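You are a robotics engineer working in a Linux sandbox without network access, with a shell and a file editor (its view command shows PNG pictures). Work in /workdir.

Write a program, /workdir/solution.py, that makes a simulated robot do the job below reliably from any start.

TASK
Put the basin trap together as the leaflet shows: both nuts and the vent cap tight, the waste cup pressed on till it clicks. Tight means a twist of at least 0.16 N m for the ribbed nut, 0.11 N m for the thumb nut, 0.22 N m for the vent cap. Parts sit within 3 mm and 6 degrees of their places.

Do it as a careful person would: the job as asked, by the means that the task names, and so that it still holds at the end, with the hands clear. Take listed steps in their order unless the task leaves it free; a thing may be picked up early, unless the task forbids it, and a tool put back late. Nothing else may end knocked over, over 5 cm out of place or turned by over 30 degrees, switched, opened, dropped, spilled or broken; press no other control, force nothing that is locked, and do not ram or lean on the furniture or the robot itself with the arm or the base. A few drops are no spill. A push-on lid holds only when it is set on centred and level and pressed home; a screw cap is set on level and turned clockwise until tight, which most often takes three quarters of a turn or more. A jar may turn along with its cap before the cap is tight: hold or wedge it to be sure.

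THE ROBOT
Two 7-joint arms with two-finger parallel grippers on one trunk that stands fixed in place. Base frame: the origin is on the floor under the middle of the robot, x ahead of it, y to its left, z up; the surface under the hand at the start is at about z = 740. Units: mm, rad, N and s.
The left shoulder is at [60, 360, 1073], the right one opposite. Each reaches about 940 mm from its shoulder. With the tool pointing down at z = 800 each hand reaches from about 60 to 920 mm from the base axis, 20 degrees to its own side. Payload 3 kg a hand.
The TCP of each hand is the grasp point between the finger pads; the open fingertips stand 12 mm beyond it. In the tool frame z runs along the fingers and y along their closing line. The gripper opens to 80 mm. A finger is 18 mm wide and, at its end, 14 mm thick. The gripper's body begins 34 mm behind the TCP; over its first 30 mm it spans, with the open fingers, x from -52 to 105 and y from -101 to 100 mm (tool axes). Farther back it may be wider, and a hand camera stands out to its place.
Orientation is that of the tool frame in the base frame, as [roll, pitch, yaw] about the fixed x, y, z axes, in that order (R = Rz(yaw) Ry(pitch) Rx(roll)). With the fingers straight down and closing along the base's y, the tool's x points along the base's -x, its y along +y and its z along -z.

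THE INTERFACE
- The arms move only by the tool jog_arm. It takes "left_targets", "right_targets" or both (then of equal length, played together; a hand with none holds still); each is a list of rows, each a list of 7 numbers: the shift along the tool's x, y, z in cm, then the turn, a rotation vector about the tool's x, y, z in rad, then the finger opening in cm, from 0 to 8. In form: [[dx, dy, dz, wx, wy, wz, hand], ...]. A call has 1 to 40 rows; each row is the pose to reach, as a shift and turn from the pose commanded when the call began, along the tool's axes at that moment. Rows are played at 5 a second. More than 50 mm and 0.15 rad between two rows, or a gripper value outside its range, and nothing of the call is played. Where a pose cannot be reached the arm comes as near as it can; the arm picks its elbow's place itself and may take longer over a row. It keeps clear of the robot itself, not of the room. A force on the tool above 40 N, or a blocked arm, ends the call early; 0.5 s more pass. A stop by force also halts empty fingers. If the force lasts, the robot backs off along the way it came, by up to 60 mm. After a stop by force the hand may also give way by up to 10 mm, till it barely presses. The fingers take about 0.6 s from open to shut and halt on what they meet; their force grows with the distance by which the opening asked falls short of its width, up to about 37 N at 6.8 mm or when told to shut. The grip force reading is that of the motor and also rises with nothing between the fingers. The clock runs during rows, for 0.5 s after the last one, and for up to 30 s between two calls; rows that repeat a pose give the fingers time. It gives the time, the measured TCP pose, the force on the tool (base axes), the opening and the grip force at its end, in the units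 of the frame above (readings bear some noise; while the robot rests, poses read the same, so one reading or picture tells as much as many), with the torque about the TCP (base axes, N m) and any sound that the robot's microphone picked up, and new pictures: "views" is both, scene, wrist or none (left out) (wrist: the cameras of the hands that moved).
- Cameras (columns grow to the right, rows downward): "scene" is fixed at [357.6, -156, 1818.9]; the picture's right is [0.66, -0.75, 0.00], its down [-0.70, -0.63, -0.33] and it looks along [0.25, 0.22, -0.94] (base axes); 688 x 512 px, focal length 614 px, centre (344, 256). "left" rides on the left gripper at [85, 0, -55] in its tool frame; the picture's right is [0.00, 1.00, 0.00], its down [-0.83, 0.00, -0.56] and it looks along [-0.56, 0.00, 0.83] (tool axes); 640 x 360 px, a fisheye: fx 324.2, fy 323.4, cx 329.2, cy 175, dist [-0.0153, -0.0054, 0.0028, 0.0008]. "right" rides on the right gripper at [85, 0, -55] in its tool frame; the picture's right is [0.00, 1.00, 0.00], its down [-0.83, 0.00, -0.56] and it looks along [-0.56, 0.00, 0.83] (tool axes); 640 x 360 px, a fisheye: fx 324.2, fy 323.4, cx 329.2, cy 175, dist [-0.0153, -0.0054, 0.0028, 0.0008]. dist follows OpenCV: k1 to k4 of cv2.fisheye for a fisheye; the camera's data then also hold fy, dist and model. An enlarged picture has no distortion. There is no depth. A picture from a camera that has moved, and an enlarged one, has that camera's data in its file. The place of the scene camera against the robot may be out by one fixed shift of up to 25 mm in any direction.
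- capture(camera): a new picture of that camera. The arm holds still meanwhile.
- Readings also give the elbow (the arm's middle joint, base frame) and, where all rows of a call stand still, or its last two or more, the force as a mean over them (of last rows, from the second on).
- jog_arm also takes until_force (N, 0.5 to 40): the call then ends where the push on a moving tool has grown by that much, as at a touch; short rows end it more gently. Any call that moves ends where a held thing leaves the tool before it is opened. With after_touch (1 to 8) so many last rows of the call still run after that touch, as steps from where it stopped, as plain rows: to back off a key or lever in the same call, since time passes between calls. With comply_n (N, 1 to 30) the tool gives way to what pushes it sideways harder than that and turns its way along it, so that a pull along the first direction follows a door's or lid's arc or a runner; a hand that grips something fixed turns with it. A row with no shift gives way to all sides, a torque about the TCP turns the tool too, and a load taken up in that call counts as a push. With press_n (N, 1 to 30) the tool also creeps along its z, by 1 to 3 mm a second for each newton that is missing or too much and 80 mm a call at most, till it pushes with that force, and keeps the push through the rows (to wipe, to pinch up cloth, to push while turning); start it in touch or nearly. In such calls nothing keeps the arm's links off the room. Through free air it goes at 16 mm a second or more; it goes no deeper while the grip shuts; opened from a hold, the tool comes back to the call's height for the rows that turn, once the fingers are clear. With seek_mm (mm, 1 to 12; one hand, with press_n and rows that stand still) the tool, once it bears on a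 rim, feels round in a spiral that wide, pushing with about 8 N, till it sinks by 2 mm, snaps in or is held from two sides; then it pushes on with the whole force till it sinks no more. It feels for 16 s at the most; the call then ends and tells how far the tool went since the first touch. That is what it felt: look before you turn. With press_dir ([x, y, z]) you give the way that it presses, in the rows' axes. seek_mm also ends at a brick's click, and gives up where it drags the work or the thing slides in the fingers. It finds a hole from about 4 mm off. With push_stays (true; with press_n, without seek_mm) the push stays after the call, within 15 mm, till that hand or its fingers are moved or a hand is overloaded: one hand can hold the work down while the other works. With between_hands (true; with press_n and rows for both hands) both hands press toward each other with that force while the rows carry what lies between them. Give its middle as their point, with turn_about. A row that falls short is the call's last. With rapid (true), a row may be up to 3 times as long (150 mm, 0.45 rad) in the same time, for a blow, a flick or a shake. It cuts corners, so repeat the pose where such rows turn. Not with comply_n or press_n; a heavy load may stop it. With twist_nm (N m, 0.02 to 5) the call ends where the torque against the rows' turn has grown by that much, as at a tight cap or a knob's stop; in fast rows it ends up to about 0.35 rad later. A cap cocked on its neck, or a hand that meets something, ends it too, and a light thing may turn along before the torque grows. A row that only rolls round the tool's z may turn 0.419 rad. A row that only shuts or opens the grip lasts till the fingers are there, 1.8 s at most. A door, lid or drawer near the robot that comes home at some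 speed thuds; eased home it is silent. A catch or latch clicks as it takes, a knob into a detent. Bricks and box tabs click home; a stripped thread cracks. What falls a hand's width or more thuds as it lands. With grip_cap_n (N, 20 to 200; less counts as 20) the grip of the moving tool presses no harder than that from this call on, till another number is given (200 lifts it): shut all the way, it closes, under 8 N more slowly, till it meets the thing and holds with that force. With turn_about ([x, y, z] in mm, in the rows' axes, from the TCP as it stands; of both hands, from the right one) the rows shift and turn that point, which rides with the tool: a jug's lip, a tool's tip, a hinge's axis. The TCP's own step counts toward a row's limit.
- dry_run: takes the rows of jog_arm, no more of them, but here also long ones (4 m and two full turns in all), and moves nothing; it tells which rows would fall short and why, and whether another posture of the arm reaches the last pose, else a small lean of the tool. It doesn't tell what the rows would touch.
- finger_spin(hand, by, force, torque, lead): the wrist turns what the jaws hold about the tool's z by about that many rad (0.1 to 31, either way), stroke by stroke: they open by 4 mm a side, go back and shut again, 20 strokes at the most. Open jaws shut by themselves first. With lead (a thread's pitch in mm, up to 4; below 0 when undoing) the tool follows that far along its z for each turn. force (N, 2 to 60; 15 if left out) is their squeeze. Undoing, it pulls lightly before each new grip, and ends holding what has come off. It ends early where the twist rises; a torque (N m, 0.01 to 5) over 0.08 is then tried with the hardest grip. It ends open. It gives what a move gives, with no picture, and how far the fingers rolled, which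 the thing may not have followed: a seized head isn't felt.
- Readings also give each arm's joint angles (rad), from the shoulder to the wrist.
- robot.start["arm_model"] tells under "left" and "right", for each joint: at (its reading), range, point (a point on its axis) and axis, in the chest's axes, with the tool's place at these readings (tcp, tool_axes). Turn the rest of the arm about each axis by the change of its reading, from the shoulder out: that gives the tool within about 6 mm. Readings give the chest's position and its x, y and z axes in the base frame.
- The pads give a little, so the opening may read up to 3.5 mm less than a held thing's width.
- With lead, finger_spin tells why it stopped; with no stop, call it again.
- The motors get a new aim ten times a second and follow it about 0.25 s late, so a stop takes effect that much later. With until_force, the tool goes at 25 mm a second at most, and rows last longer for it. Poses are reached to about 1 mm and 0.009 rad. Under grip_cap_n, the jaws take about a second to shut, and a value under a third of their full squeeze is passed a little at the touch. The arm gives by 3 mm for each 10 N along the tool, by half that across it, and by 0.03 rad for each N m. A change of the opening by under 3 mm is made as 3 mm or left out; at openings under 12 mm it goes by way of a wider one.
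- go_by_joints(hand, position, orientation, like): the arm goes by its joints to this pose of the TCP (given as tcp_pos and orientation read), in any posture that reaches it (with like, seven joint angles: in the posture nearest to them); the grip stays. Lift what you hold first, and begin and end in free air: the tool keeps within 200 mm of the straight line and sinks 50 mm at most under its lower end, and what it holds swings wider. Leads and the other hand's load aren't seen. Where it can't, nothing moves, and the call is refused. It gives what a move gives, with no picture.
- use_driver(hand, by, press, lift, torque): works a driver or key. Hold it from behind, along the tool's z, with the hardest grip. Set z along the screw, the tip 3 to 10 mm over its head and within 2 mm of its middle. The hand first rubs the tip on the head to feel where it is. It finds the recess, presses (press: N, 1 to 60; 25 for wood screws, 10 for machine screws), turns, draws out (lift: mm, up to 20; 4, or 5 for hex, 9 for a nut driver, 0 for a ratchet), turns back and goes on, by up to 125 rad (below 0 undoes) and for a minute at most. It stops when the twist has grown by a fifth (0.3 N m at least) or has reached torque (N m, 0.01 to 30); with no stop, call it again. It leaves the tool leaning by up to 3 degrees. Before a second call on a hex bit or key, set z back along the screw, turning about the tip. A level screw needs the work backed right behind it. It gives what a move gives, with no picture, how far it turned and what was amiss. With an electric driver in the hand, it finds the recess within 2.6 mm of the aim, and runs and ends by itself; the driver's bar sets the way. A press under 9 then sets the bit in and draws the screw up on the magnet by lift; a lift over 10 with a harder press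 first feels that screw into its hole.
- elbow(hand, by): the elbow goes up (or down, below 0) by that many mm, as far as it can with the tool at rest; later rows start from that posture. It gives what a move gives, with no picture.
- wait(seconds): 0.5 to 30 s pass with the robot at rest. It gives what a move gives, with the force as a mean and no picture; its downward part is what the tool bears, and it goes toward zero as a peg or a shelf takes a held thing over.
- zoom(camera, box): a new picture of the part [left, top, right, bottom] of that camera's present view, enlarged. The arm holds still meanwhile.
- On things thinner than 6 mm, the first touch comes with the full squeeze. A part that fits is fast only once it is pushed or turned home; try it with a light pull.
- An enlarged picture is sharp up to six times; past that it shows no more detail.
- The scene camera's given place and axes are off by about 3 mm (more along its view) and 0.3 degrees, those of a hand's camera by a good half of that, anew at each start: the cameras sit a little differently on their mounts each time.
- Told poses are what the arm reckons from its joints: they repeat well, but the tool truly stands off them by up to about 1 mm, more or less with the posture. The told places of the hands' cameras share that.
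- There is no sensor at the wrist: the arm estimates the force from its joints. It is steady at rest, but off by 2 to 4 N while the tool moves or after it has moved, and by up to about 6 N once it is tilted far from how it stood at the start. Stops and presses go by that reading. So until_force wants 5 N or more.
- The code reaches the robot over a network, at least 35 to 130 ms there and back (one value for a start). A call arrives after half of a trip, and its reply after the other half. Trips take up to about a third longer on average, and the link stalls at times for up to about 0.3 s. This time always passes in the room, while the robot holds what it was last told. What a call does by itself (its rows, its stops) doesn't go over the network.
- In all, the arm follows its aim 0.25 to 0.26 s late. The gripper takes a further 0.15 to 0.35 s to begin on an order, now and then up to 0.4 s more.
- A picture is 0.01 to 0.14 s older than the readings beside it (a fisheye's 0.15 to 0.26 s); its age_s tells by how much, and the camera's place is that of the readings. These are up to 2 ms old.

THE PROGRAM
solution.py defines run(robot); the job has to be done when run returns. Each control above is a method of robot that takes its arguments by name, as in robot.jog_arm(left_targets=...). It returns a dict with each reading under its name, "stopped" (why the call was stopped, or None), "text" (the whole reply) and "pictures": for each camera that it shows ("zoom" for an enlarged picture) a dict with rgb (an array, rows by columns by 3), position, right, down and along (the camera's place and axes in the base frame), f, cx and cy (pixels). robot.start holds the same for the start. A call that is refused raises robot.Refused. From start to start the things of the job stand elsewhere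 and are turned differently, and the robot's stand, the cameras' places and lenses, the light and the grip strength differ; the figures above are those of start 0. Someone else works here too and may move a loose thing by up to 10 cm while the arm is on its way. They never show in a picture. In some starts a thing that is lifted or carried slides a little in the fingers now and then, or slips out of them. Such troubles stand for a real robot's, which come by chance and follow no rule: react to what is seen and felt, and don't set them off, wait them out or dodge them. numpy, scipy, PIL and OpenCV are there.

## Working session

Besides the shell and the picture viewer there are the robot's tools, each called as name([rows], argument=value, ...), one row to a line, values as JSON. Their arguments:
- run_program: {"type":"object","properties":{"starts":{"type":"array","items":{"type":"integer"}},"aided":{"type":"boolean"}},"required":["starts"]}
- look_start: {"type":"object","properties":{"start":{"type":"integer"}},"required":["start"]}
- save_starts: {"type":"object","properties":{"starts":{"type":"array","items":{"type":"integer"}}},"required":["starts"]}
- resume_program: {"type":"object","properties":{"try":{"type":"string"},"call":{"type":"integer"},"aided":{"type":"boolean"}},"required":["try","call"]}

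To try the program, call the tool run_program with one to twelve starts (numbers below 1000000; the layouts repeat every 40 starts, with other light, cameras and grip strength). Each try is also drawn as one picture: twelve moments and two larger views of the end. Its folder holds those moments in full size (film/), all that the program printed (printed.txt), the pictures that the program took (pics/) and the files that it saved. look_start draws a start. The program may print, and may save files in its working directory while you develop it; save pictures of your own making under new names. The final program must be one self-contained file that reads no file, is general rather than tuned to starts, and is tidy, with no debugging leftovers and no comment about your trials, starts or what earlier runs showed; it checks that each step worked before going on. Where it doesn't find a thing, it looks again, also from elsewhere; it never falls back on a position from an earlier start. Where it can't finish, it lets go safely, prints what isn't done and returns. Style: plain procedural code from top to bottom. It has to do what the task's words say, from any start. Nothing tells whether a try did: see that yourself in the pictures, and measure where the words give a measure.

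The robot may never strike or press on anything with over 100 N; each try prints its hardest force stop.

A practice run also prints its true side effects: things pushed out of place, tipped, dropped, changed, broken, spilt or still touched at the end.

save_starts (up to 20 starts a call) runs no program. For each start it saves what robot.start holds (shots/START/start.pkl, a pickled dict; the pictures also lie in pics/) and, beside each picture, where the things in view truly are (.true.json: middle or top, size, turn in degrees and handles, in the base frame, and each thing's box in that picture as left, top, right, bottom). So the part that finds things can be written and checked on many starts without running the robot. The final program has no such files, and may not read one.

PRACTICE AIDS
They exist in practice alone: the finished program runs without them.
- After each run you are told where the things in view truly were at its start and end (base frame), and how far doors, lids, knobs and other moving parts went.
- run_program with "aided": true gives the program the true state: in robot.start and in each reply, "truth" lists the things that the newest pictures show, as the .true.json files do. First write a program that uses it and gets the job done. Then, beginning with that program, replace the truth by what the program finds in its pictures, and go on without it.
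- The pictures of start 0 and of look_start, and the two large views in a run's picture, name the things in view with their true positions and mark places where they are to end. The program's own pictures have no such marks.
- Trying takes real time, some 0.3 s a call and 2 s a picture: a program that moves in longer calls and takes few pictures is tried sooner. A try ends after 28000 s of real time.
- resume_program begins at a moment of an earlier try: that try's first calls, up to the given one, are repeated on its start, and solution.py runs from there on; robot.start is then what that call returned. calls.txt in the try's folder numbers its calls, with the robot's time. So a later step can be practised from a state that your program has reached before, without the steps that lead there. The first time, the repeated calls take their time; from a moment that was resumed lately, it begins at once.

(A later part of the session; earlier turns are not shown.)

```bash
cd /workdir; cat data/src_v11/70_take.py
```

```text
# ---------------------------------------------------------------- taking and putting down

LEANS = np.linspace(-1.5, 0.8, 24)


def wall_span(name):
    """From where to where, as radii, a pair of flat pads holds a ring's wall."""
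    return np.sqrt(BORE[name] ** 2 - 64), RADIUS[name]


def grip_width(name, axis, closing):
    """How wide a part, or a ring's wall, is between pads that close along this line."""
    if name in RINGS or upright(name, axis):
        return GRIP[name][1]
    skew = abs(axis @ closing)
    square = np.sqrt(1.0001 - skew ** 2)
    return min(2 * RADIUS[name] * square + HEIGHT[name] * skew, (2 * RADIUS[name] + 24 * skew) / square)


def open_for(name, axis=UP, closing=None):
    """How far the jaws stand open to go round a part or a ring's wall."""
    if name in RINGS:
        return np.ptp(wall_span(name)) + (9 if upright(name, axis) else 14)
    return min(grip_width(name, axis, closing) + (15 if upright(name, axis) else 22), 80)


def on_neck(name, foot):
    rim = PARTS[STEPS[name].neck][0]
    return np.linalg.norm((foot - rim)[:2]) < 25 and foot[2] > rim[2] - 45


def neck_and_parts(name):
    """The neck of a part and all parts that go on it."""
    return [STEPS[name].neck] + [other for other in STEPS if STEPS[other].neck == STEPS[name].neck]


def grip_place(name, foot, axis, axes, aside=0.0, lift=0.0, high=True):
    """Where the tool holds a part when it has these axes.

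    A tilted ring is taken at its higher or its lower side, and deeper if it stands on its edge;
    where it has caught on a neck, the fingertips stay over that."""
    pointing, closing, stands, caught = axes[:, 2], axes[:, 1], upright(name, axis), on_neck(name, foot)
    up = axis if stands and name not in RINGS else UP
    lowest = FINGERTIP * -(pointing @ up) + 9 * np.linalg.norm(np.cross(pointing, up))
    if name in RINGS:
        side = closing if (stands or closing[:2] @ axis[:2] < 0) == high else -closing
        foot = foot + unit(side - axis * (side @ axis)) * np.mean(wall_span(name)) + 5 * side * (not (high or stands))
    if stands:
        shift = aside * axes[:, 0] - 4 * pointing
        return foot + axis * GRIP[name][0] + up * (lowest + lift - shift @ up) + shift
    if name in RINGS:
        at = foot - pointing * (GRIP[name][0] + FINGERTIP - 3 * on_edge(name, axis)) + aside * axes[:, 0]
        return at + UP * caught * max(PARTS[STEPS[name].neck][0][2] + STEPS[name].set_on + 2.5 + lowest - at[2], 0)
    at, z = foot + axis * WAIST[name] - 3 * pointing + aside * axes[:, 0], hull_points(name, foot, axis)[:, 2]
    return np.r_[at[:2], max(at[2], z.min() + 1.5 + lift + lowest, z.max() - 30)]


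def surroundings(name, foot, axis, parts):
    """The heights of what may be in the way of a grip on a part, and the level that it lies on.

    Low things that the part leans on are made a little smaller, since the fingers have to come close to them."""
    if on_neck(name, foot):
        field = heights(parts, neck_and_parts(name))
        return np.where(field < PARTS[STEPS[name].neck][0][2] + 1, np.float32(TABLE), field), TABLE
    field = heights(parts, [name])
    if name in RINGS or upright(name, axis):
        under_it = (np.linalg.norm(GRID - foot[:2], axis=-1) < RADIUS[name] + 3) & (field < TABLE + 18)
        field = np.where(under_it, np.maximum(-widened(-field, 12) - 4, TABLE), field)
    lowest = hull_points(name, foot, axis)[:, 2].min()
    return field, ground(foot) if lowest > ground(foot) - 3 else lowest


def grips(hand, name, foot, axis, parts, leans, shift=(0, 0), skew=0.0, high=True):
    """The choices of gripping a part that lies among these other parts: so many mm aside and higher than is best;
    from all round, or so far askew of the way in which the part is tilted."""
    yaws, stands = easy_yaw(hand, foot) + np.linspace(-2.5, 2.5, 51 if len(leans) == 1 else 31), upright(name, axis)
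    all_round = stands or not on_its_side(axis) or (name in RINGS and not (on_neck(name, foot) or skew))
    if not all_round:
        yaws = np.arctan2(axis[1], axis[0]) + np.array([0, np.pi]) + (skew or np.pi / 2 * (name in RINGS))
    frames = np.array([tool_axes(yaw, lean) for lean in leans for yaw in yaws])
    if grip_width(name, axis, frames[0][:, 1]) > 70:
        return []
    if name in RINGS and all_round and high and not stands:
        frames = np.vstack([swing(UP, unit(axis * share + UP * (1 - share))) @ frames for share in np.linspace(0, 1, 5)])
    elif name not in RINGS and stands:
        frames = swing(UP, axis) @ frames
    ats = np.array([grip_place(name, foot, axis, axes, *shift, high) for axes in frames])
    field, floor = surroundings(name, foot, axis, parts)
    merits = ease(hand, ats, frames, tool_points(open_for(name, axis, frames[0][:, 1]) + 4), field, floor)
    merits -= 6 * (1 - share_in_view(hand, ats + UP * 30, frames, hull_points(name, foot, axis)[::7], field))
    merits -= abs(shift[0]) / 2 + min(shift[1] / 2, 3)
    merits -= 15 * (1 + frames[..., 2] @ axis) if name in RINGS else 4 * np.abs(frames[:, 2, 0])
    for at, closing in MISSED:
        merits -= 5 * (np.linalg.norm(ats - at, axis=1) < 15) * (np.abs(frames[..., 1] @ closing) > 0.8)
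    fits = ((hull_points(name, foot, axis) - ats[:, None]) @ frames)[..., 2].min(1) > 2.5 - PALM
    if on_edge(name, axis):
        fits &= np.abs(frames[..., 1] @ axis) < 0.8
    return [Pose(hand, *choice) for choice in zip(ats[fits], frames[fits], merits[fits])]


def any_grips(name, parts):
    """All grips that the hands can get on a part when the parts lie as given; the easiest come last."""
    (foot, axis), few = parts[name], (-0.6, -0.4, -0.2, 0, 0.2, 0.4)
    if on_neck(name, foot):
        ways = [([0], (0, 0))]
    elif name in RINGS:
        ways = [(few + (-0.8, 0.6, 0.8), (0, 0), 0, high) for high in (True, False)]
        ways += [(LEANS, (aside, 0), skew) for aside in (-6, 0, 6) for skew in (-0.02, 0.02) if tilt_of(axis) > 0.5]
    elif upright(name, axis):
        ways = [(LEANS, (0, 0)), *[(few + (-0.1, 0.1), (aside, 4)) for aside in (-6, -3, 0, 3, 6)]]
    else:
        tall = np.ptp(hull_points(name, foot, axis)[:, 2]) > 30
        ways = [(LEANS, (0, 0)), ([0], (-6, 0)), ([0], (6, 0))] + [([0], (0, 12))] * int(tall)
        ways += [(few, (0, 0), skew) for skew in np.radians(range(-75, 91, 15)) if skew and on_its_side(axis)]
    choices = [grip for hand in ARMS for way in ways for grip in grips(hand, name, foot, axis, parts, *way)]
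    return sorted((grip for grip in choices if grip.ease >= 0), key=lambda grip: grip.ease)


def over_neck(hand, name, parts, side=1):
    """The choices of holding a part where it is set on. A ring is held at this side of it, tipped at first and then level.

    An arm is stretched to its last few millimetres only where the other one would be, too."""
    rim, field = PARTS[STEPS[name].neck][0], heights(parts, neck_and_parts(name))
    at = rim + UP * (STEPS[name].set_on + GRIP[name][0] + FINGERTIP + 8 * (name in RINGS))
    spare = min(max(within_reach(each, at, tool_axes(0))[1] for each in ARMS) - 6, 7)
    if name not in RINGS:
        return poses_over(hand, at, tool_points(open_for(name)), field, rim[2], spare)
    aside = side * np.mean(wall_span(name))
    poses = poses_over(hand, at, tool_points(40), field, rim[2], spare, aside)
    frames = np.array([pose.axes for pose in poses]) @ turn([-side * HOOK[name], 0, 0])
    tipped = ease(hand, at + aside * frames[..., 1], frames, tool_points(40), field, rim[2], spare)
    return [pose._replace(ease=min(pose.ease, other)) for pose, other in zip(poses, tipped)]


def straight_grip(name, foot, axis, parts):
    """The easiest grip from straight above by a hand that also gets to the part's neck, if the part can be set on so."""
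    options = []
    for hand in ARMS:
        there = easiest(over_neck(hand, name, parts))
        if there and (upright(name, axis) or name in RINGS):
            options += [grip._replace(ease=min(grip.ease, there.ease) + 0.3 * max(grip.ease, there.ease))
                        for grip in grips(hand, name, foot, axis, parts, [0])
                        if grip.ease >= 0 and grip.axes[:, 2] @ axis < -0.92]
    return easiest(options)


def hold_of(name, foot, axis, at, axes):
    """How a part would sit in the tool, and its rims as they lie when it is taken. The pads mostly turn a ring square."""
    holds = {'name': name, 'foot': (foot - at) @ axes, 'axis': axis @ axes, 'width': grip_width(name, axis, axes[:, 1]),
             'as taken': (hull_points(name, foot, axis) - at) @ axes}
    if name in RINGS and not upright(name, axis):
        holds['foot'] = np.array([0, np.copysign(np.mean(wall_span(name)), holds['foot'][1]), FINGERTIP + GRIP[name][0]])
        holds['axis'] = unit(holds['axis'] * [1, 0, 1] - 0.05 * UP)
    return holds


def aim_at(robot, name, grip):
    """Looks at a part from over a grip, and gives the grip as it suits the part's true place."""
    foot, axis = PARTS[name]
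    fit = measure(robot, grip.hand, name, foot, axis, sideways=9, depth=4.5, tilt=0 if level(axis) else 0.2, above=-99)
    if fit.share < 0.62:
        raise forget(name)
    yaw = turn(UP * (np.arctan2(*fit.axis[1::-1]) - np.arctan2(*axis[1::-1])) * on_its_side(axis))
    middle, eye = middle_of(name, foot, axis), hand_camera(grip.hand)['position']
    sight = middle_of(name, fit.foot, fit.axis) - eye
    seen = eye + sight * (middle[2] - eye[2]) / sight[2]
    PARTS[name] = seen + yaw @ (foot - middle), yaw @ axis
    return grip._replace(at=seen + yaw @ (grip.at - middle), axes=yaw @ grip.axes)


def take(robot, name, grip):
    """Grips a part and lifts it. The hand comes from above, but along its fingers into a ring that stands on its edge."""
    hand, arm, axis = grip.hand, ARMS[grip.hand], PARTS[name][1]
    over = max(hull_points(name, *PARTS[name])[:, 2].max() + FINGERTIP + 18 - grip.at[2], 25)
    opening, back = open_for(name, axis, grip.axes[:, 1]), -grip.axes[:, 2] if on_edge(name, axis) else UP
    aside = 15 * back * [1, 1, 0]
    travel(robot, hand, grip.at + aside + UP * over, grip.axes, opening)
    _, at, axes, _ = aim_at(robot, name, grip)
    move(robot, hand, at + aside + UP * (over - 12), axes, rest=1)
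    if on_edge(name, axis):
        move(robot, hand, at + 15 * back, axes, step=5, until_force=6)
    if name in RINGS:
        stopped = move(robot, hand, at - 5 * back, axes, step=4, until_force=5)
        touched = (arm['at'] - at) @ back + GRIP[name][0] if stopped else 0
        at = at + back * touched
        clear = touched < 3.5 and not move(robot, hand, at, axes, rest=2)
    else:
        move(robot, hand, at, axes, step=5, rest=2, until_force=8)
        clear = arm['at'][2] < at[2] + 2.5
    if clear:
        move(robot, hand, at, axes, 0, rest=4, grip_cap_n=20 if name in RINGS else 200)
    gripped = abs(arm['width'] - GRIP[name][1]) < 2.6 if name in RINGS or upright(name, axis) else arm['width'] > 4
    if not (clear and gripped):
        move(robot, hand, opening=opening, rest=3)
        move(robot, hand, at + UP * over, axes, step=8)
        MISSED.append((at, axes[:, 1]))
        raise forget(name)
    arm['holds'] = dict(hold_of(name, *PARTS.pop(name), arm['at'], arm['axes']), width=arm['width'])
    if move(robot, hand, at + UP * 25, axes, step=8, until_force=15 if on_neck(name, at) else None):
        LAST_SEEN[name] = at
        let_go(robot, hand, over)
        raise Trouble(f'the {TITLE[name]} is stuck')


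def check_load(robot, hand):
    """Measures how a part sits in the fingers."""
    arm, holds = ARMS[hand], ARMS[hand]['holds']
    for reach, tilt in ((3, 0.12), (10, 0.5)):
        fit = measure(robot, hand, holds['name'], *load_pose(hand), sideways=reach, depth=reach, tilt=tilt)
        if fit.share > 0.65:
            holds.update(foot=(fit.foot - arm['at']) @ arm['axes'], axis=fit.axis @ arm['axes'])
            return
    raise Trouble(f"the {TITLE[holds['name']]} is not to be made out in the fingers")


def loosen(robot, hand):
    """Opens the jaws by only as much as frees a thin ring, and rubs it off the inner finger, where it may cling.

    On a neck the hand goes from side to side for that, on the table down."""
    arm = ARMS[hand]
    at, axes, foot = arm['aim'], arm['axes'], load_pose(hand)[0]
    name, arm['holds'] = arm['holds']['name'], None
    move(robot, hand, at, axes, GRIP[name][1] + 3.6, rest=6)
    if on_neck(name, foot):
        follow(robot, hand, [(at + axes[:, 0] * 1.3 * side, axes) for side in (1, 1, -1, -1, 1, 1, -1, -1, 0)])
    else:
        move(robot, hand, at - UP * 6, axes, step=2, until_force=6)


def let_go(robot, hand, rise):
    """Opens the jaws a little and draws the hand up by so many mm. A finger inside the gasket keeps off the cup's stud."""
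    arm, holds = ARMS[hand], ARMS[hand]['holds']
    at, axes, name = arm['at'], arm['axes'], holds and holds['name']
    if HOOK.get(name):
        loosen(robot, hand)
    arm['holds'] = None
    move(robot, hand, at, axes, RELEASE.get(name, arm['width'] + 13), rest=6)
    if name == 'gasket':
        at = at - axes[:, 1] * np.sign(holds['foot'][1])
        move(robot, hand, at, axes)
    move(robot, hand, at + UP * rise, axes, step=8)


def room_on_table(field):
    """For each cell, how far it is to the table's edge or to anything that stands on it."""
    table = cv2.morphologyEx(BARE.astype(np.uint8), cv2.MORPH_CLOSE, np.ones((25, 25), np.uint8)) > 0
    free = table & (field <= TABLE)
    return cv2.distanceTransform(np.pad(free, 1).astype(np.uint8), cv2.DIST_L2, 3)[1:-1, 1:-1] * CELL


def free_spots(name, near):
    """Places on the bare table with room for a part and the fingers round it; the nearest and handiest come first."""
    room_round = room_on_table(heights(PARTS, [name]))[::10, ::10]
    wide = room_round > RADIUS[name] + 40
    spots, rim = GRID[::10, ::10][wide], PARTS[STEPS[name].neck][0]
    cost = (np.linalg.norm(spots - near[:2], axis=1) + 2 * np.linalg.norm(spots - rim[:2] + [150, 0], axis=1)
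            - 3 * np.minimum(room_round[wide], 110))
    return [np.r_[spot, TABLE] for spot in spots[np.argsort(cost)]]


def landing(holds, lean):
    """For a held part that is put down at this lean: the height of the tool over the table, and how badly it turns out."""
    name, axes = holds['name'], tool_axes(0, lean)
    part = (hull_points(name, holds['foot'], holds['axis']) @ axes[2]).min()
    height = max(-part, FINGERTIP * np.cos(lean) + 9 * abs(np.sin(lean)) + 1, 6 - (HAND @ axes[2]).min())
    tilt = round(np.degrees(tilt_of(axes @ holds['axis'])))
    rests = RESTS[name][np.clip([tilt, tilt - 8, tilt + 8], 0, 180)]
    return height, 30 * rests.max() + 12 * abs(np.radians(tilt) - rests[0]) + 1.5 * (height + part) + abs(lean)


def stand(hand, holds, spot, lean):
    """The best pose at this lean in which a hand puts a part on a spot.

    A part that stays on its side is laid with its top toward the robot, where the hand can lean furthest over it."""
    frames = np.array([tool_axes(easy_yaw(hand, spot) + yaw, lean) for yaw in np.linspace(-2.4, 2.4, 17)])
    ats = spot + UP * landing(holds, lean)[0] - frames @ middle_of(holds['name'], holds['foot'], holds['axis']) * [1, 1, 0]
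    merits = ease(hand, ats + UP, frames, tool_points(holds['width'] + 15, holds), heights(PARTS, [holds['name']]), TABLE)
    merits += (merits >= 0) * 8 * (1 - (frames @ holds['axis'])[:, 0])
    return easiest(Pose(hand, *choice) for choice in zip(ats, frames, merits))


def put_down(robot, down):
    """Puts the part that a hand holds on the table."""
    arm, name = ARMS[down.hand], ARMS[down.hand]['holds']['name']
    travel(robot, down.hand, down.at + UP * 20, down.axes)
    move(robot, down.hand, down.at - UP * 5, down.axes, step=4, until_force=6)
    foot, axis = load_pose(down.hand)
    let_go(robot, down.hand, max(hull_points(name, foot, axis)[:, 2].max() + 30 - arm['at'][2], 25))
    PARTS[name] = np.r_[foot[:2], TABLE], UP
    if tilt_of(axis) > 0.3:
        LAST_SEEN[name] = middle_of(name, foot, axis)


def way_to_shove(name, parts):
    """A pose behind a fallen part's end, and the stroke from there that slides it to where it can be gripped; or None."""
    (foot, axis), field = parts[name], heights(parts, [name])
    middle, yaw, half = middle_of(name, foot, axis), np.arctan2(axis[1], axis[0]), HEIGHT[name] / 2
    frames = np.array([tool_axes(yaw + side * np.pi / 2, lean) for side in (-1, 1) for lean in np.arange(-3, 4) / 5] * 3)
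    under = np.r_[middle[:2], TABLE + 3] + UP * (FINGERTIP * -frames[:, 2, 2:] + 9 * np.abs(frames[:, 2, :1]))
    under += np.repeat([0, -0.7, 0.7], 14)[:, None] * RADIUS[name] * leaning(np.pi / 2, yaw + np.pi / 2)
    for length in range(40, 281, 40) if on_its_side(axis) and name not in RINGS else ():
        for way in (leaning(np.pi / 2, yaw), -leaning(np.pi / 2, yaw)):
            ats, steps = under - way * (half + 32), np.arange(0, length + 1, 20)[:, None] * way
            there = (grip for hand in ARMS for grip in grips(hand, name, foot + way * (length - 25), axis, parts, LEANS))
            if room_on_table(field)[cells_of(middle + half * way + steps)].min() > 5 and easiest(there):
                merits = {hand: np.min([ease(hand, ats + step, frames, tool_points(0), field, TABLE) for step in steps], 0)
                          for hand in ARMS}
                pose = easiest(Pose(hand, *choice) for hand in ARMS for choice in zip(ats, frames, merits[hand]))
                if pose:
                    return pose, steps[-1]


def shove(robot, name):
    """Slides a fallen part lengthwise with the back of a finger. Tells whether a way to do so was found."""
    way = way_to_shove(name, PARTS)
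    if way:
        (hand, at, axes, _), stroke = way
        travel(robot, hand, at + UP * 20, axes, 0)
        if not move(robot, hand, at, axes, step=5, until_force=8):
            move(robot, hand, at + stroke, axes, step=4, until_force=10)
        PARTS[name] = PARTS[name][0] + (ARMS[hand]['at'] - at) * [1, 1, 0], PARTS[name][1]
        LAST_SEEN[name] = middle_of(name, *PARTS[name])
        move(robot, hand, ARMS[hand]['at'] + 10 * (UP - unit(stroke)), axes, step=5)
    return bool(way)


def push_leaflet(robot, place):
    """Makes room at a place just before the leaflet: slides the nearer end of it back a little, but only once."""
    middle, yaw = FIXTURES['leaflet']
    x, y, _ = (place - middle) @ turn(UP * yaw)
    if 'leaflet' in PUSHED or x < -230 or abs(y) > 280:
        return False
    ways = [(placed('leaflet', [-118, np.copysign(end, y), 40]), tool_axes(yaw + skew, lean))
            for end in (190, 170) for skew in (-0.5, 0, 0.5) for lean in (0.2, 0.35, 0.5)]
    (ats, frames), push, poses = (np.array(column) for column in zip(*ways)), turn(UP * yaw) @ [78, 0, 0], []
    for hand in ARMS:
        before = ease(hand, ats, frames, tool_points(0), heights(PARTS), TABLE)
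        after = ease(hand, ats + push, frames, tool_points(0), heights(PARTS, ['leaflet']), TABLE)
        poses += [Pose(hand, *choice) for choice in zip(ats, frames, np.minimum(before, after))]
    pose = easiest(poses)
    if not pose:
        return False
    travel(robot, pose.hand, pose.at, pose.axes, 0)
    PUSHED.append('leaflet')
    move(robot, pose.hand, pose.at + push, pose.axes, step=4, until_force=12)
    move(robot, pose.hand, pose.at, pose.axes, step=10)
    views = look_at(robot, placed('leaflet', [(-96, -170, 0), (-96, 170, 0)])[:, :2].tolist())
    FIXTURES['leaflet'] = find_fixture(views, 'leaflet', np.linalg.norm(GRID - middle[:2], axis=-1) < 60)[:2]
    return True


def ways_to_bring(name):
    """Grips on a part, each with a lean at which to put it down, and what that costs; the cheapest come first."""
    best = {(grip.hand, *np.round(PARTS[name][1] @ grip.axes, 2)): grip for grip in any_grips(name, PARTS)}
    ways = []
    for grip in best.values():
        holds = hold_of(name, *PARTS[name], grip.at, grip.axes)
        askew = abs(holds['axis'][1])
        leans = LEANS if askew < 0.1 else [-np.arcsin(grip.axes[2, 0])]
        for cost, lean in sorted((landing(holds, lean)[1], lean) for lean in leans)[:2]:
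            ways.append((cost + 8 * askew - grip.ease / 2, grip, holds, lean))
    return sorted(ways, key=lambda way: way[0])


def cost_of_next_round(name, spot, axis):
    """How badly the next round turns out at best, for a part that is let go on this spot with this axis."""
    axis = leaning(RESTS[name][round(np.degrees(tilt_of(axis)))], np.arctan2(axis[1], axis[0]))
    if name in RINGS or not on_its_side(axis):
        return 0
    foot = laid(name, spot, axis)
    choices = [grip for hand in ARMS for grip in grips(hand, name, foot, axis, PARTS, LEANS[::2]) if grip.ease >= 0]
    holds = [hold_of(name, foot, axis, grip.at, grip.axes) for grip in choices]
    return min((landing(hold, lean)[1] for hold in holds for lean in LEANS[::3]), default=80)


def bring(robot, name, later):
    """Puts a part more upright if it has fallen, and on a spot where it can be taken from straight above,
    also once the parts stand as in later. Tells whether a way to do so was found."""
    ways, plans = ways_to_bring(name), []
    handy = (spot for spot in free_spots(name, PARTS[name][0])[:60] if straight_grip(name, spot, UP, later))
    spots = [spot for _, spot in zip(range(8), handy)] if ways else []
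    for cost, grip, holds, lean in ways[:60]:
        for k, spot in enumerate(spots):
            down = stand(grip.hand, holds, spot, lean)
            if down:
                more = cost_of_next_round(name, spot, down.axes @ holds['axis'])
                plans.append((cost + k - down.ease / 2 + more / 2, grip, spot, lean, down))
        if len(plans) > (0 if upright(name, PARTS[name][1]) else 60):
            break
    if plans:
        cost, grip, spot, lean, down = min(plans, key=lambda plan: plan[0])
        take(robot, name, grip)
        put_down(robot, stand(grip.hand, ARMS[grip.hand]['holds'], spot, lean) or down)
    return bool(plans)


def make_room(robot, name):
    """Moves a part that no hand can grip, or else a neighbour that is in the way, or the leaflet. Tells whether it did."""
    middle, rest = middle_of(name, *PARTS[name]), dict(PARTS)
    if shove(robot, name):
        return True
    gaps = {other: np.linalg.norm(PARTS[other][0] - middle) for other in STEPS
            if other in PARTS and other not in (name, *MOUNTED)}
    for other in sorted((other for other in gaps if gaps[other] < 140 + HEIGHT[name]), key=gaps.get):
        del rest[other]
        if (any_grips(name, rest) or way_to_shove(name, rest)) and bring(robot, other, PARTS):
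            return True
    return push_leaflet(robot, middle)


def get_at(robot, name, later):
    """The grip on a part from straight above that is open once the parts stand as in later.

    A part that has fallen or stands badly is first put right."""
    for _ in range(7):
        if name in LAST_SEEN:
            search(robot, name)
        grip = straight_grip(name, *PARTS[name], {**PARTS, **later})
        if grip:
            return grip
        if not (bring(robot, name, {**PARTS, **later}) or make_room(robot, name)):
            LAST_SEEN[name] = middle_of(name, *PARTS[name])
            break
    raise Trouble(f'no hand gets at the {TITLE[name]}')


def clear_away(robot):
    """Puts whatever a hand still holds on the table."""
    for hand, arm in ARMS.items():
        if arm['holds']:
            lean = min(LEANS, key=lambda lean: landing(arm['holds'], lean)[1])
            downs = (stand(hand, arm['holds'], spot, lean) for spot in free_spots(arm['holds']['name'], arm['at'])[:60])
            down = next(filter(None, downs), None)
            if not down:
                raise Trouble(f"there is no room to put the {TITLE[arm['holds']['name']]} down")
            put_down(robot, down)
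```

```bash
cd /workdir; cat src/10_shapes.py src/30_motion.py
```

```text
"""Puts the basin trap together as the leaflet shows. Units: mm, rad, N."""
from collections import namedtuple

import cv2
import numpy as np
from scipy.optimize import least_squares, linear_sum_assignment
from scipy.spatial.transform import Rotation

UP = np.array([0.0, 0.0, 1.0])
TABLE = 740.0
CHANCE = np.random.default_rng(0)


# ---------------------------------------------------------------- the parts

def ring_profile(inner, outer, height, inner_bevel, outer_bevel):
    a, b = inner_bevel, outer_bevel
    return [(inner + a, 0), (outer - b, 0), (outer, b), (outer, height - b), (outer - b, height),
            (inner + a, height), (inner, height - a), (inner, a)]


# Every part is round. Its half section is a list of (radius, height over its foot).
# The two necks of the trap body count their heights from their rims.
PROFILE = {
    'pipe': [(13.35, 0), (15, 0), (15.95, 1), (15.95, 56.1), (16, 56.1), (16, 62), (15.95, 62), (15.95, 84),
             (15, 85), (13.35, 85)],
    'washer': ring_profile(16.5, 20.65, 8, 1.0, 0.8),
    'nut': [(22.7, 0), (25.9, 0), (25.9, 23.8), (24.7, 25), (16.75, 25), (16.75, 22.5), (21.4, 22.5), (21.4, 1.3)],
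    'ring': ring_profile(18.55, 23.4, 5, 1.3, 1.3),
    'seat': [(0, 0), (10.8, 0), (12, 1.2), (12, 14.3), (15.95, 14.3), (15.95, 22), (14.95, 23), (9.65, 23), (8.45, 21.8),
             (8.45, 3), (0, 3)],
    'float': [(0, 0), (7.1, 0), (8, 0.9), (8, 15), (7.1, 15.9), (6, 15.9), (6, 31.8), (5.15, 32.7), (0, 32.7)],
    'cap': [(19.65, 0), (22.75, 0), (22.75, 39.5), (21.5, 40.8), (0, 40.8), (0, 38), (18.4, 38), (18.4, 1.25)],
    'cup': [(16.5, 0), (20.4, 0), (20.4, 35.8), (28.3, 35.8), (28.3, 39.2), (20.4, 39.2), (20.4, 43.3), (19.4, 44.3),
            (17.35, 44.3), (17.35, 26), (4.5, 26), (4.5, 42.7), (3, 42.7), (3, 66.5), (2, 67.5), (0, 67.5), (0, 22),
            (16.5, 22)],
    'gasket': ring_profile(20.9, 28.3, 6, 1.0, 0.4),
    'strainer': [(3.6, 0), (28.3, 0), (28.3, 2), (27.3, 3), (8, 3), (8, 11), (3.6, 11)],
    'thumb': [(4.35, 0), (11.85, 0), (12.35, 0.6), (12.35, 11), (11.35, 12), (3.7, 12), (3.35, 11.65), (3.35, 1)],
    'cover': [(15, 0), (16.4, 0), (17.15, 0.8), (17.15, 11.6), (26.9, 11.6), (26.9, 16.25), (18, 18.8), (9, 20.4), (0, 21),
              (0, 11.6), (13.5, 11.6), (13.5, 1.5)],
    'inlet': [(16.4, -40), (20.85, -40), (20.85, -1), (19.85, 0), (17.9, 0), (16.4, -1.5)],
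    'vent': [(12.5, -45), (20.85, -45), (20.85, -22), (23.35, -22), (23.35, -18), (17.95, -18), (17.95, -1.2),
             (16.75, 0), (13.7, 0), (12.5, -1.2)],
}
RADIUS = {name: max(r for r, z in section) for name, section in PROFILE.items()}
BORE = {name: min(r for r, z in section) for name, section in PROFILE.items()}
HEIGHT = {name: max(z for r, z in section) for name, section in PROFILE.items()}
RINGS = ('washer', 'ring', 'gasket')
TITLE = {'pipe': 'inlet pipe', 'washer': 'blue washer', 'nut': 'ribbed nut', 'ring': 'red ring', 'seat': 'valve seat',
         'float': 'valve float', 'cap': 'vent cap', 'cup': 'waste cup', 'gasket': 'black gasket', 'strainer': 'strainer',
         'thumb': 'thumb nut', 'cover': 'drain cover', 'inlet': 'inlet neck', 'vent': 'vent neck'}

# The leaflet's steps in their order. Each gives the part's neck and what it is aimed at, then three heights of its
# foot over the neck's rim: where it is clear of everything, where the hand brings it, and where it ends.
Step = namedtuple('Step', 'neck guide clear set_on home')
STEPS = {
    'pipe': Step('inlet', 'inlet', 0, -30.5, -30.5),
    'washer': Step('inlet', 'pipe', 54.5, 52.5, 0),
    'nut': Step('inlet', 'pipe', 54.5, -4.5, -13.5),
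    'ring': Step('vent', 'vent', 0, -1.2, -18),
    'seat': Step('vent', 'vent', 0, -14.3, -14.3),
    'float': Step('vent', 'seat', 8.7, -11.5, -11),
    'cap': Step('vent', 'seat', 22.5, -2.4, -12),
    'cup': Step('inlet', 'pipe', 54.5, 36.4, 35.1),
    'gasket': Step('inlet', 'cup', 102.6, 78, 74.3),
    'strainer': Step('inlet', 'cup', 102.6, 80.4, 80.4),
    'thumb': Step('inlet', 'cup', 102.6, 96.7, 91.8),
    'cover': Step('inlet', 'thumb', 104, 92, 92),
}
# The height of the fingertips over a part's foot and the opening that the jaws then read. Rings are held by their wall.
GRIP = {'pipe': (62, 31.2), 'washer': (1.6, 5), 'nut': (17, 50.7), 'ring': (1.4, 5.5), 'seat': (15.5, 31.2),
        'float': (22, 10.6), 'cap': (22, 45.5), 'cup': (28, 55.6), 'gasket': (1.4, 7.8), 'strainer': (4, 14.8),
        'thumb': (2.2, 23.6), 'cover': (5, 52.4)}
# A part that has fallen over is gripped where it is widest, so far over its foot.
WAIST = {'pipe': 60, 'nut': 15, 'seat': 18, 'float': 14, 'cap': 22, 'cup': 37.5, 'strainer': 3, 'thumb': 9, 'cover': 13.5}
# The twist to which the threads are turned (N m), well over what counts as tight, and their pitch.
THREADS = {'nut': (0.3, 3), 'cap': (0.36, 3), 'thumb': (0.2, 1)}
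# A ring is tipped by so much as it goes on, so that its far side hooks over first.
HOOK = {'washer': 0.11, 'ring': 0.11, 'gasket': 0.0}
# The jaws open so far to let go of a ring.
RELEASE = {'washer': 18, 'ring': 17, 'gasket': 13}
FINGERTIP = 12.3
PALM = 34.0


def steps_before(name):
    return list(STEPS)[:list(STEPS).index(name)]


# ---------------------------------------------------------------- geometry

def unit(v):
    return v / np.maximum(np.linalg.norm(v, axis=-1, keepdims=True), 1e-9)


def turn(vector):
    return Rotation.from_rotvec(vector).as_matrix()


def angle_between(a, b):
    return float(np.arccos(np.clip(a @ b, -1, 1)))


def swing(a, b):
    """The shortest turn that takes the direction a to b."""
    normal = np.cross(a, b)
    if np.linalg.norm(normal) < 1e-6:
        normal = np.cross(a, [0.6, 0.8, 0.0])
    return turn(unit(normal) * angle_between(a, b))


def circle(radius, height, count):
    a = (np.arange(count) + 0.5) * 2 * np.pi / count
    return np.c_[radius * np.cos(a), radius * np.sin(a), np.full(count, float(height))]


def hull_points(name, foot, axis, above=-99):
    """Points on the rims of a part that stands with its foot and axis as given."""
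    local = np.vstack([circle(r, max(z, above), 20) for r, z in PROFILE[name]])
    return foot + local @ swing(UP, axis).T


def skin(name):
    """Circles on a part's surface, about a millimetre apart."""
    section = np.array(PROFILE[name], float)
    return np.array([circle(*(a + (b - a) * s), 20) for a, b in zip(section, np.roll(section, -1, 0))
                     for s in np.arange(0, 1, 1 / np.ceil(np.linalg.norm(b - a)))])


SKIN = {name: skin(name) for name in PROFILE}


def resting_tilts(name):
    """For each degree of tilt, the tilt (rad) at which a part comes to rest when it is let go so on the table."""
    rims, tilts = SKIN[name][:, 0], np.radians(np.arange(181))
    radii = np.hypot(rims[:, 0], rims[:, 1])
    moments = cv2.moments(np.float32(PROFILE[name]))
    middle = moments['m11'] / moments['m10']
    height = (np.outer(np.sin(tilts), radii) + np.outer(np.cos(tilts), middle - rims[:, 2])).max(1)
    lower = np.array([max(k - 3, 0) + height[max(k - 3, 0):k + 4].argmin() for k in range(181)])
    for _ in range(7):
        lower = lower[lower]
    return tilts[lower]


RESTS = {name: resting_tilts(name) for name in STEPS}


def tilt_of(axis):
    return angle_between(axis, UP)


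def upright(name, axis):
    """Tells whether a part stands straight enough to be gripped in the usual way."""
    return tilt_of(axis) < (0.15 if name in RINGS else 0.45)


def on_its_side(axis):
    return np.hypot(*axis[:2]) > 0.15


def on_edge(name, axis):
    return name in RINGS and tilt_of(axis) > 1


def level(axis):
    return abs(axis[2]) > np.cos(0.04)


def leaning(tilt, towards):
    """The axis of a part that is tilted so far in this direction."""
    return np.array([np.sin(tilt) * np.cos(towards), np.sin(tilt) * np.sin(towards), np.cos(tilt)])


def middle_of(name, foot, axis):
    return foot + axis * HEIGHT[name] / 2


def project(picture, points):
    """The pixels at which a picture shows points of the base frame."""
    d = (points - picture['position']) @ np.array([picture['right'], picture['down'], picture['along']]).T
    x, y, z = d[..., 0], d[..., 1], d[..., 2]
    if picture.get('model') == 'fisheye':
        r = np.maximum(np.hypot(x, y), 1e-6)
        t = np.arctan2(r, z)
        scale = t * np.polyval([*picture['dist'][::-1], 1], t * t) / r
    else:
        scale = 1 / np.maximum(z, 1e-3)
    return np.stack([picture['cx'] - 0.5 + picture['f'] * x * scale,
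                     picture['cy'] - 0.5 + picture.get('fy', picture['f']) * y * scale], -1)


def paint_hull(mask, picture, points):
    if ((points - picture['position']) @ picture['along']).min() > 1 or picture.get('model') == 'fisheye':
        pixels = np.clip(project(picture, points), -5000, 5000).round().astype(np.int32)
        cv2.fillConvexPoly(mask, cv2.convexHull(pixels), 1)


# ---------------------------------------------------------------- moving and looking

ARMS = {hand: {'bias': np.zeros(3), 'lens_shift': np.zeros(3), 'opening': 80.0, 'holds': None}
        for hand in ('left', 'right')}
FIXTURES = {}  # trap, board and leaflet: (middle of the foot, yaw)
PARTS = {}  # the necks, and each part that has been seen and isn't held: (foot, axis)
LAST_SEEN = {}  # each part whose place is in doubt: where to look for it first
MOUNTED = []
PUSHED = []
CLICKS = []
MISSED = []  # the place and the closing line of each grip that has failed


class Trouble(Exception):
    """A step did not go as it should."""


def note(reply):
    """Keeps the readings of a reply."""
    for hand, arm in ARMS.items():
        if hand + '_tcp_pos' in reply:
            at = reply[hand + '_tcp_pos'] + arm['bias']
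            if np.linalg.norm(at - arm.get('at', 0)) > 0.3:
                arm['aim'] = at
            arm['at'] = at
            arm['axes'] = Rotation.from_euler('xyz', reply[hand + '_orientation']).as_matrix()
            arm['width'] = reply[hand + '_width']
            arm['force'] = np.array(reply[hand + '_ft_force'], float)
            arm['joints'] = np.array(reply[hand + '_joint angles'], float)
    if 'snap' in str(reply.get('heard')) or 'click' in str(reply.get('heard')):
        CLICKS.append(reply['heard'])
    return reply


def read_start(robot):
    note(robot.start)
    for hand, arm in ARMS.items():
        lens = {key: value for key, value in robot.start['pictures'][hand].items() if key != 'rgb'}
        for key in ('right', 'down', 'along'):
            lens[key] = lens[key] @ arm['axes']
        lens['position'] = (lens['position'] - arm['at']) @ arm['axes']
        model = {key: np.array(value, float) for key, value in robot.start['arm_model'][hand].items()}
        for key in ('point', 'axis', 'tcp', 'tool_axes'):
            model[key] = model[key] @ robot.start['chest axes']
        for key in ('point', 'tcp'):
            model[key] += robot.start['chest position']
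        arm.update(model=model, shoulder=model['point'][0], lens=lens)


def tool_axes(yaw, lean=0.0):
    """Fingers down. At yaw 0 the camera is on the robot's side; a lean above 0 swings the fingertips away from it."""
    return turn(UP * yaw) @ np.diag([-1.0, 1.0, -1.0]) @ turn([0, -lean, 0])


def bearing(hand, at):
    """The direction in which points lie from the hand's shoulder."""
    offset = at - ARMS[hand]['shoulder']
    return np.arctan2(offset[..., 1], offset[..., 0])


def easy_yaw(hand, at):
    """The yaw of a tool over this point that has the wrist in the middle of its range."""
    model = ARMS[hand]['model']
    return bearing(hand, at) - model['axis'][6] @ model['tool_axes'][2] * model['range'][6].mean()


def heading(hand, at, axes):
    """The tool's yaw, counted so that it runs on without a jump over the whole range of the wrist."""
    middle = easy_yaw(hand, at)
    return middle + (np.arctan2(-axes[..., 0, 1], axes[..., 1, 1]) - middle + np.pi) % (2 * np.pi) - np.pi


def poses_between(hand, start, end, step):
    """Tool poses along a straight line, so many mm apart at most. The wrist turns the way that is open to it."""
    yaw = heading(hand, *end) - heading(hand, *start)
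    tip = Rotation.from_matrix(start[1].T @ turn(-UP * yaw) @ end[1]).as_rotvec()
    count = int(max(np.linalg.norm(end[0] - start[0]) / step, (abs(yaw) + np.linalg.norm(tip)) / 0.14)) + 1
    return [(start[0] + (end[0] - start[0]) * s, turn(UP * yaw * s) @ start[1] @ turn(tip * s))
            for s in np.arange(1, count + 1) / count]


def follow(robot, hand, poses, **options):
    """Takes the tool through these poses, one a row. Gives the reason if it was stopped on the way.

    Rows count from the pose last commanded (the aim), round which the measured one scatters."""
    arm = ARMS[hand]
    while poses:
        turned = np.cumsum([np.linalg.norm(a[1] - b[1]) for a, b in zip([(0, arm['axes'])] + poses, poses)])
        count = min(np.searchsorted(turned, 4.0), 40)
        batch, poses = poses[:count], poses[count:]
        rows = [[*map(float, (at - arm['aim']) @ arm['axes'] / 10),
                 *map(float, Rotation.from_matrix(arm['axes'].T @ axes).as_rotvec()), arm['opening'] / 10]
                for at, axes in batch]
        reply = note(robot.jog_arm(**{hand + '_targets': rows}, **{key: value for key, value in options.items() if value}))
        if arm['holds'] and ('left the tool' in (reply['stopped'] or '') or arm['width'] < 0.4 * arm['holds']['width']):
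            raise lost(hand)
        miss = arm['at'] - batch[-1][0]
        if reply['stopped'] or ('out of reach' in reply['text'] and np.linalg.norm(miss) > 4):
            return reply['stopped'] or 'out of reach'
        if np.linalg.norm(miss) < 2.5:
            arm['aim'] = batch[-1][0] + 0.35 * miss


def lost(hand):
    """Notes that a part has slipped out of a hand, and gives the trouble to raise."""
    arm = ARMS[hand]
    name, arm['holds'] = arm['holds']['name'], None
    LAST_SEEN[name] = arm['at']
    return Trouble(f'the {TITLE[name]} slipped out of the fingers')


def move(robot, hand, at=None, axes=None, opening=None, step=30.0, rest=0, **options):
    """Moves the tool in a straight line by so many mm a row, then rests for some rows. Gives the reason of a stop."""
    arm = ARMS[hand]
    goal = arm['at'] if at is None else at, arm['axes'] if axes is None else axes
    if opening is not None:
        arm['opening'] = float(np.clip(opening, 0, 80))
    return follow(robot, hand, poses_between(hand, (arm['at'], arm['axes']), goal, step) + [goal] * rest, **options)


def load_pose(hand):
    """The foot and the axis of the part that a hand holds."""
    arm = ARMS[hand]
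    return arm['at'] + arm['axes'] @ arm['holds']['foot'], arm['axes'] @ arm['holds']['axis']


def hand_camera(hand):
    """The data of a hand's camera where it is now."""
    arm = ARMS[hand]
    camera = dict(arm['lens'], position=arm['at'] + arm['axes'] @ (arm['lens']['position'] + arm['lens_shift']))
    for key in ('right', 'down', 'along'):
        camera[key] = arm['axes'] @ camera[key]
    return camera


def box_corners(x, y, z):
    return np.array([(a, b, c) for a in x for b in y for c in z], float)


def finger_mask(picture, at, axes, width):
    """What a hand's own fingers cover in its picture."""
    mask, gap = np.zeros(picture['rgb'].shape[:2], np.uint8), width / 2
    pad = box_corners((-10.5, 10.5), (gap - 1.5, gap + 16), (-12, 12.5))
    shank = np.vstack([box_corners((-11, 11), (gap + 5, gap + 17), [-10]),
                       box_corners((-12, 12), (gap + 14, gap + 29), [-36])])
    for side in (-1, 1):
        for corners in (pad, shank):
            paint_hull(mask, picture, at + (corners * [1, side, 1]) @ axes.T)
    return mask


def close_up(robot, hand, points, margin):
    """An enlarged picture of these points with so many mm round them; what stands before them is marked as hidden."""
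    arm, camera = ARMS[hand], hand_camera(hand)
    pixels = project(camera, points)
    border = margin * camera['f'] / np.linalg.norm(points.mean(0) - camera['position'])
    low, high = np.maximum(pixels.min(0) - border, 0), np.minimum(pixels.max(0) + border, [640, 360])
    if (high - low).min() < 12:
        raise Trouble('the place is out of view')
    picture = dict(robot.zoom(camera=hand, box=[int(v) for v in (*low, *high)])['pictures']['zoom'])
    picture['position'] = picture['position'] + arm['axes'] @ arm['lens_shift'] + arm['bias']
    picture['hidden'] = finger_mask(picture, arm['at'], arm['axes'], arm['width'])
    if points[:, 2].min() < TABLE + 40 and not arm['holds']:
        hide_fixtures(picture, points[:, 2].max() - TABLE)
        middle, eye = points.mean(0)[:2], picture['position'][:2]
        for name, (foot, axis) in PARTS.items():
            place = middle_of(name, foot, axis)[:2]
            if np.linalg.norm(place - middle) > 15 and np.linalg.norm(place - eye) < np.linalg.norm(middle - eye):
                paint_hull(picture['hidden'], picture, hull_points(name, foot, axis))
    return picture


def stack_under(name, foot):
    """The neck and the mounted parts that share this part's place, each with the height of its foot over this one's."""
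    return [(other, PARTS[other][0][2] - foot[2]) for other in ('inlet', 'vent', *MOUNTED)
            if other != name and np.linalg.norm((PARTS[other][0] - foot)[:2]) < 10]


def measure(robot, hand, name, foot, axis=UP, sideways=3.0, above=-12, **search):
    """The fit of a part or a neck to an enlarged picture."""
    holds = ARMS[hand]['holds']
    picture = close_up(robot, hand, hull_points(name, foot, axis, above), sideways + 3)
    if holds and holds['name'] != name:
        paint_hull(picture['hidden'], picture, hull_points(holds['name'], *load_pose(hand)))
    return fit_part(picture, name, foot, axis, sideways, above=above, stack=stack_under(name, foot), **search)
```

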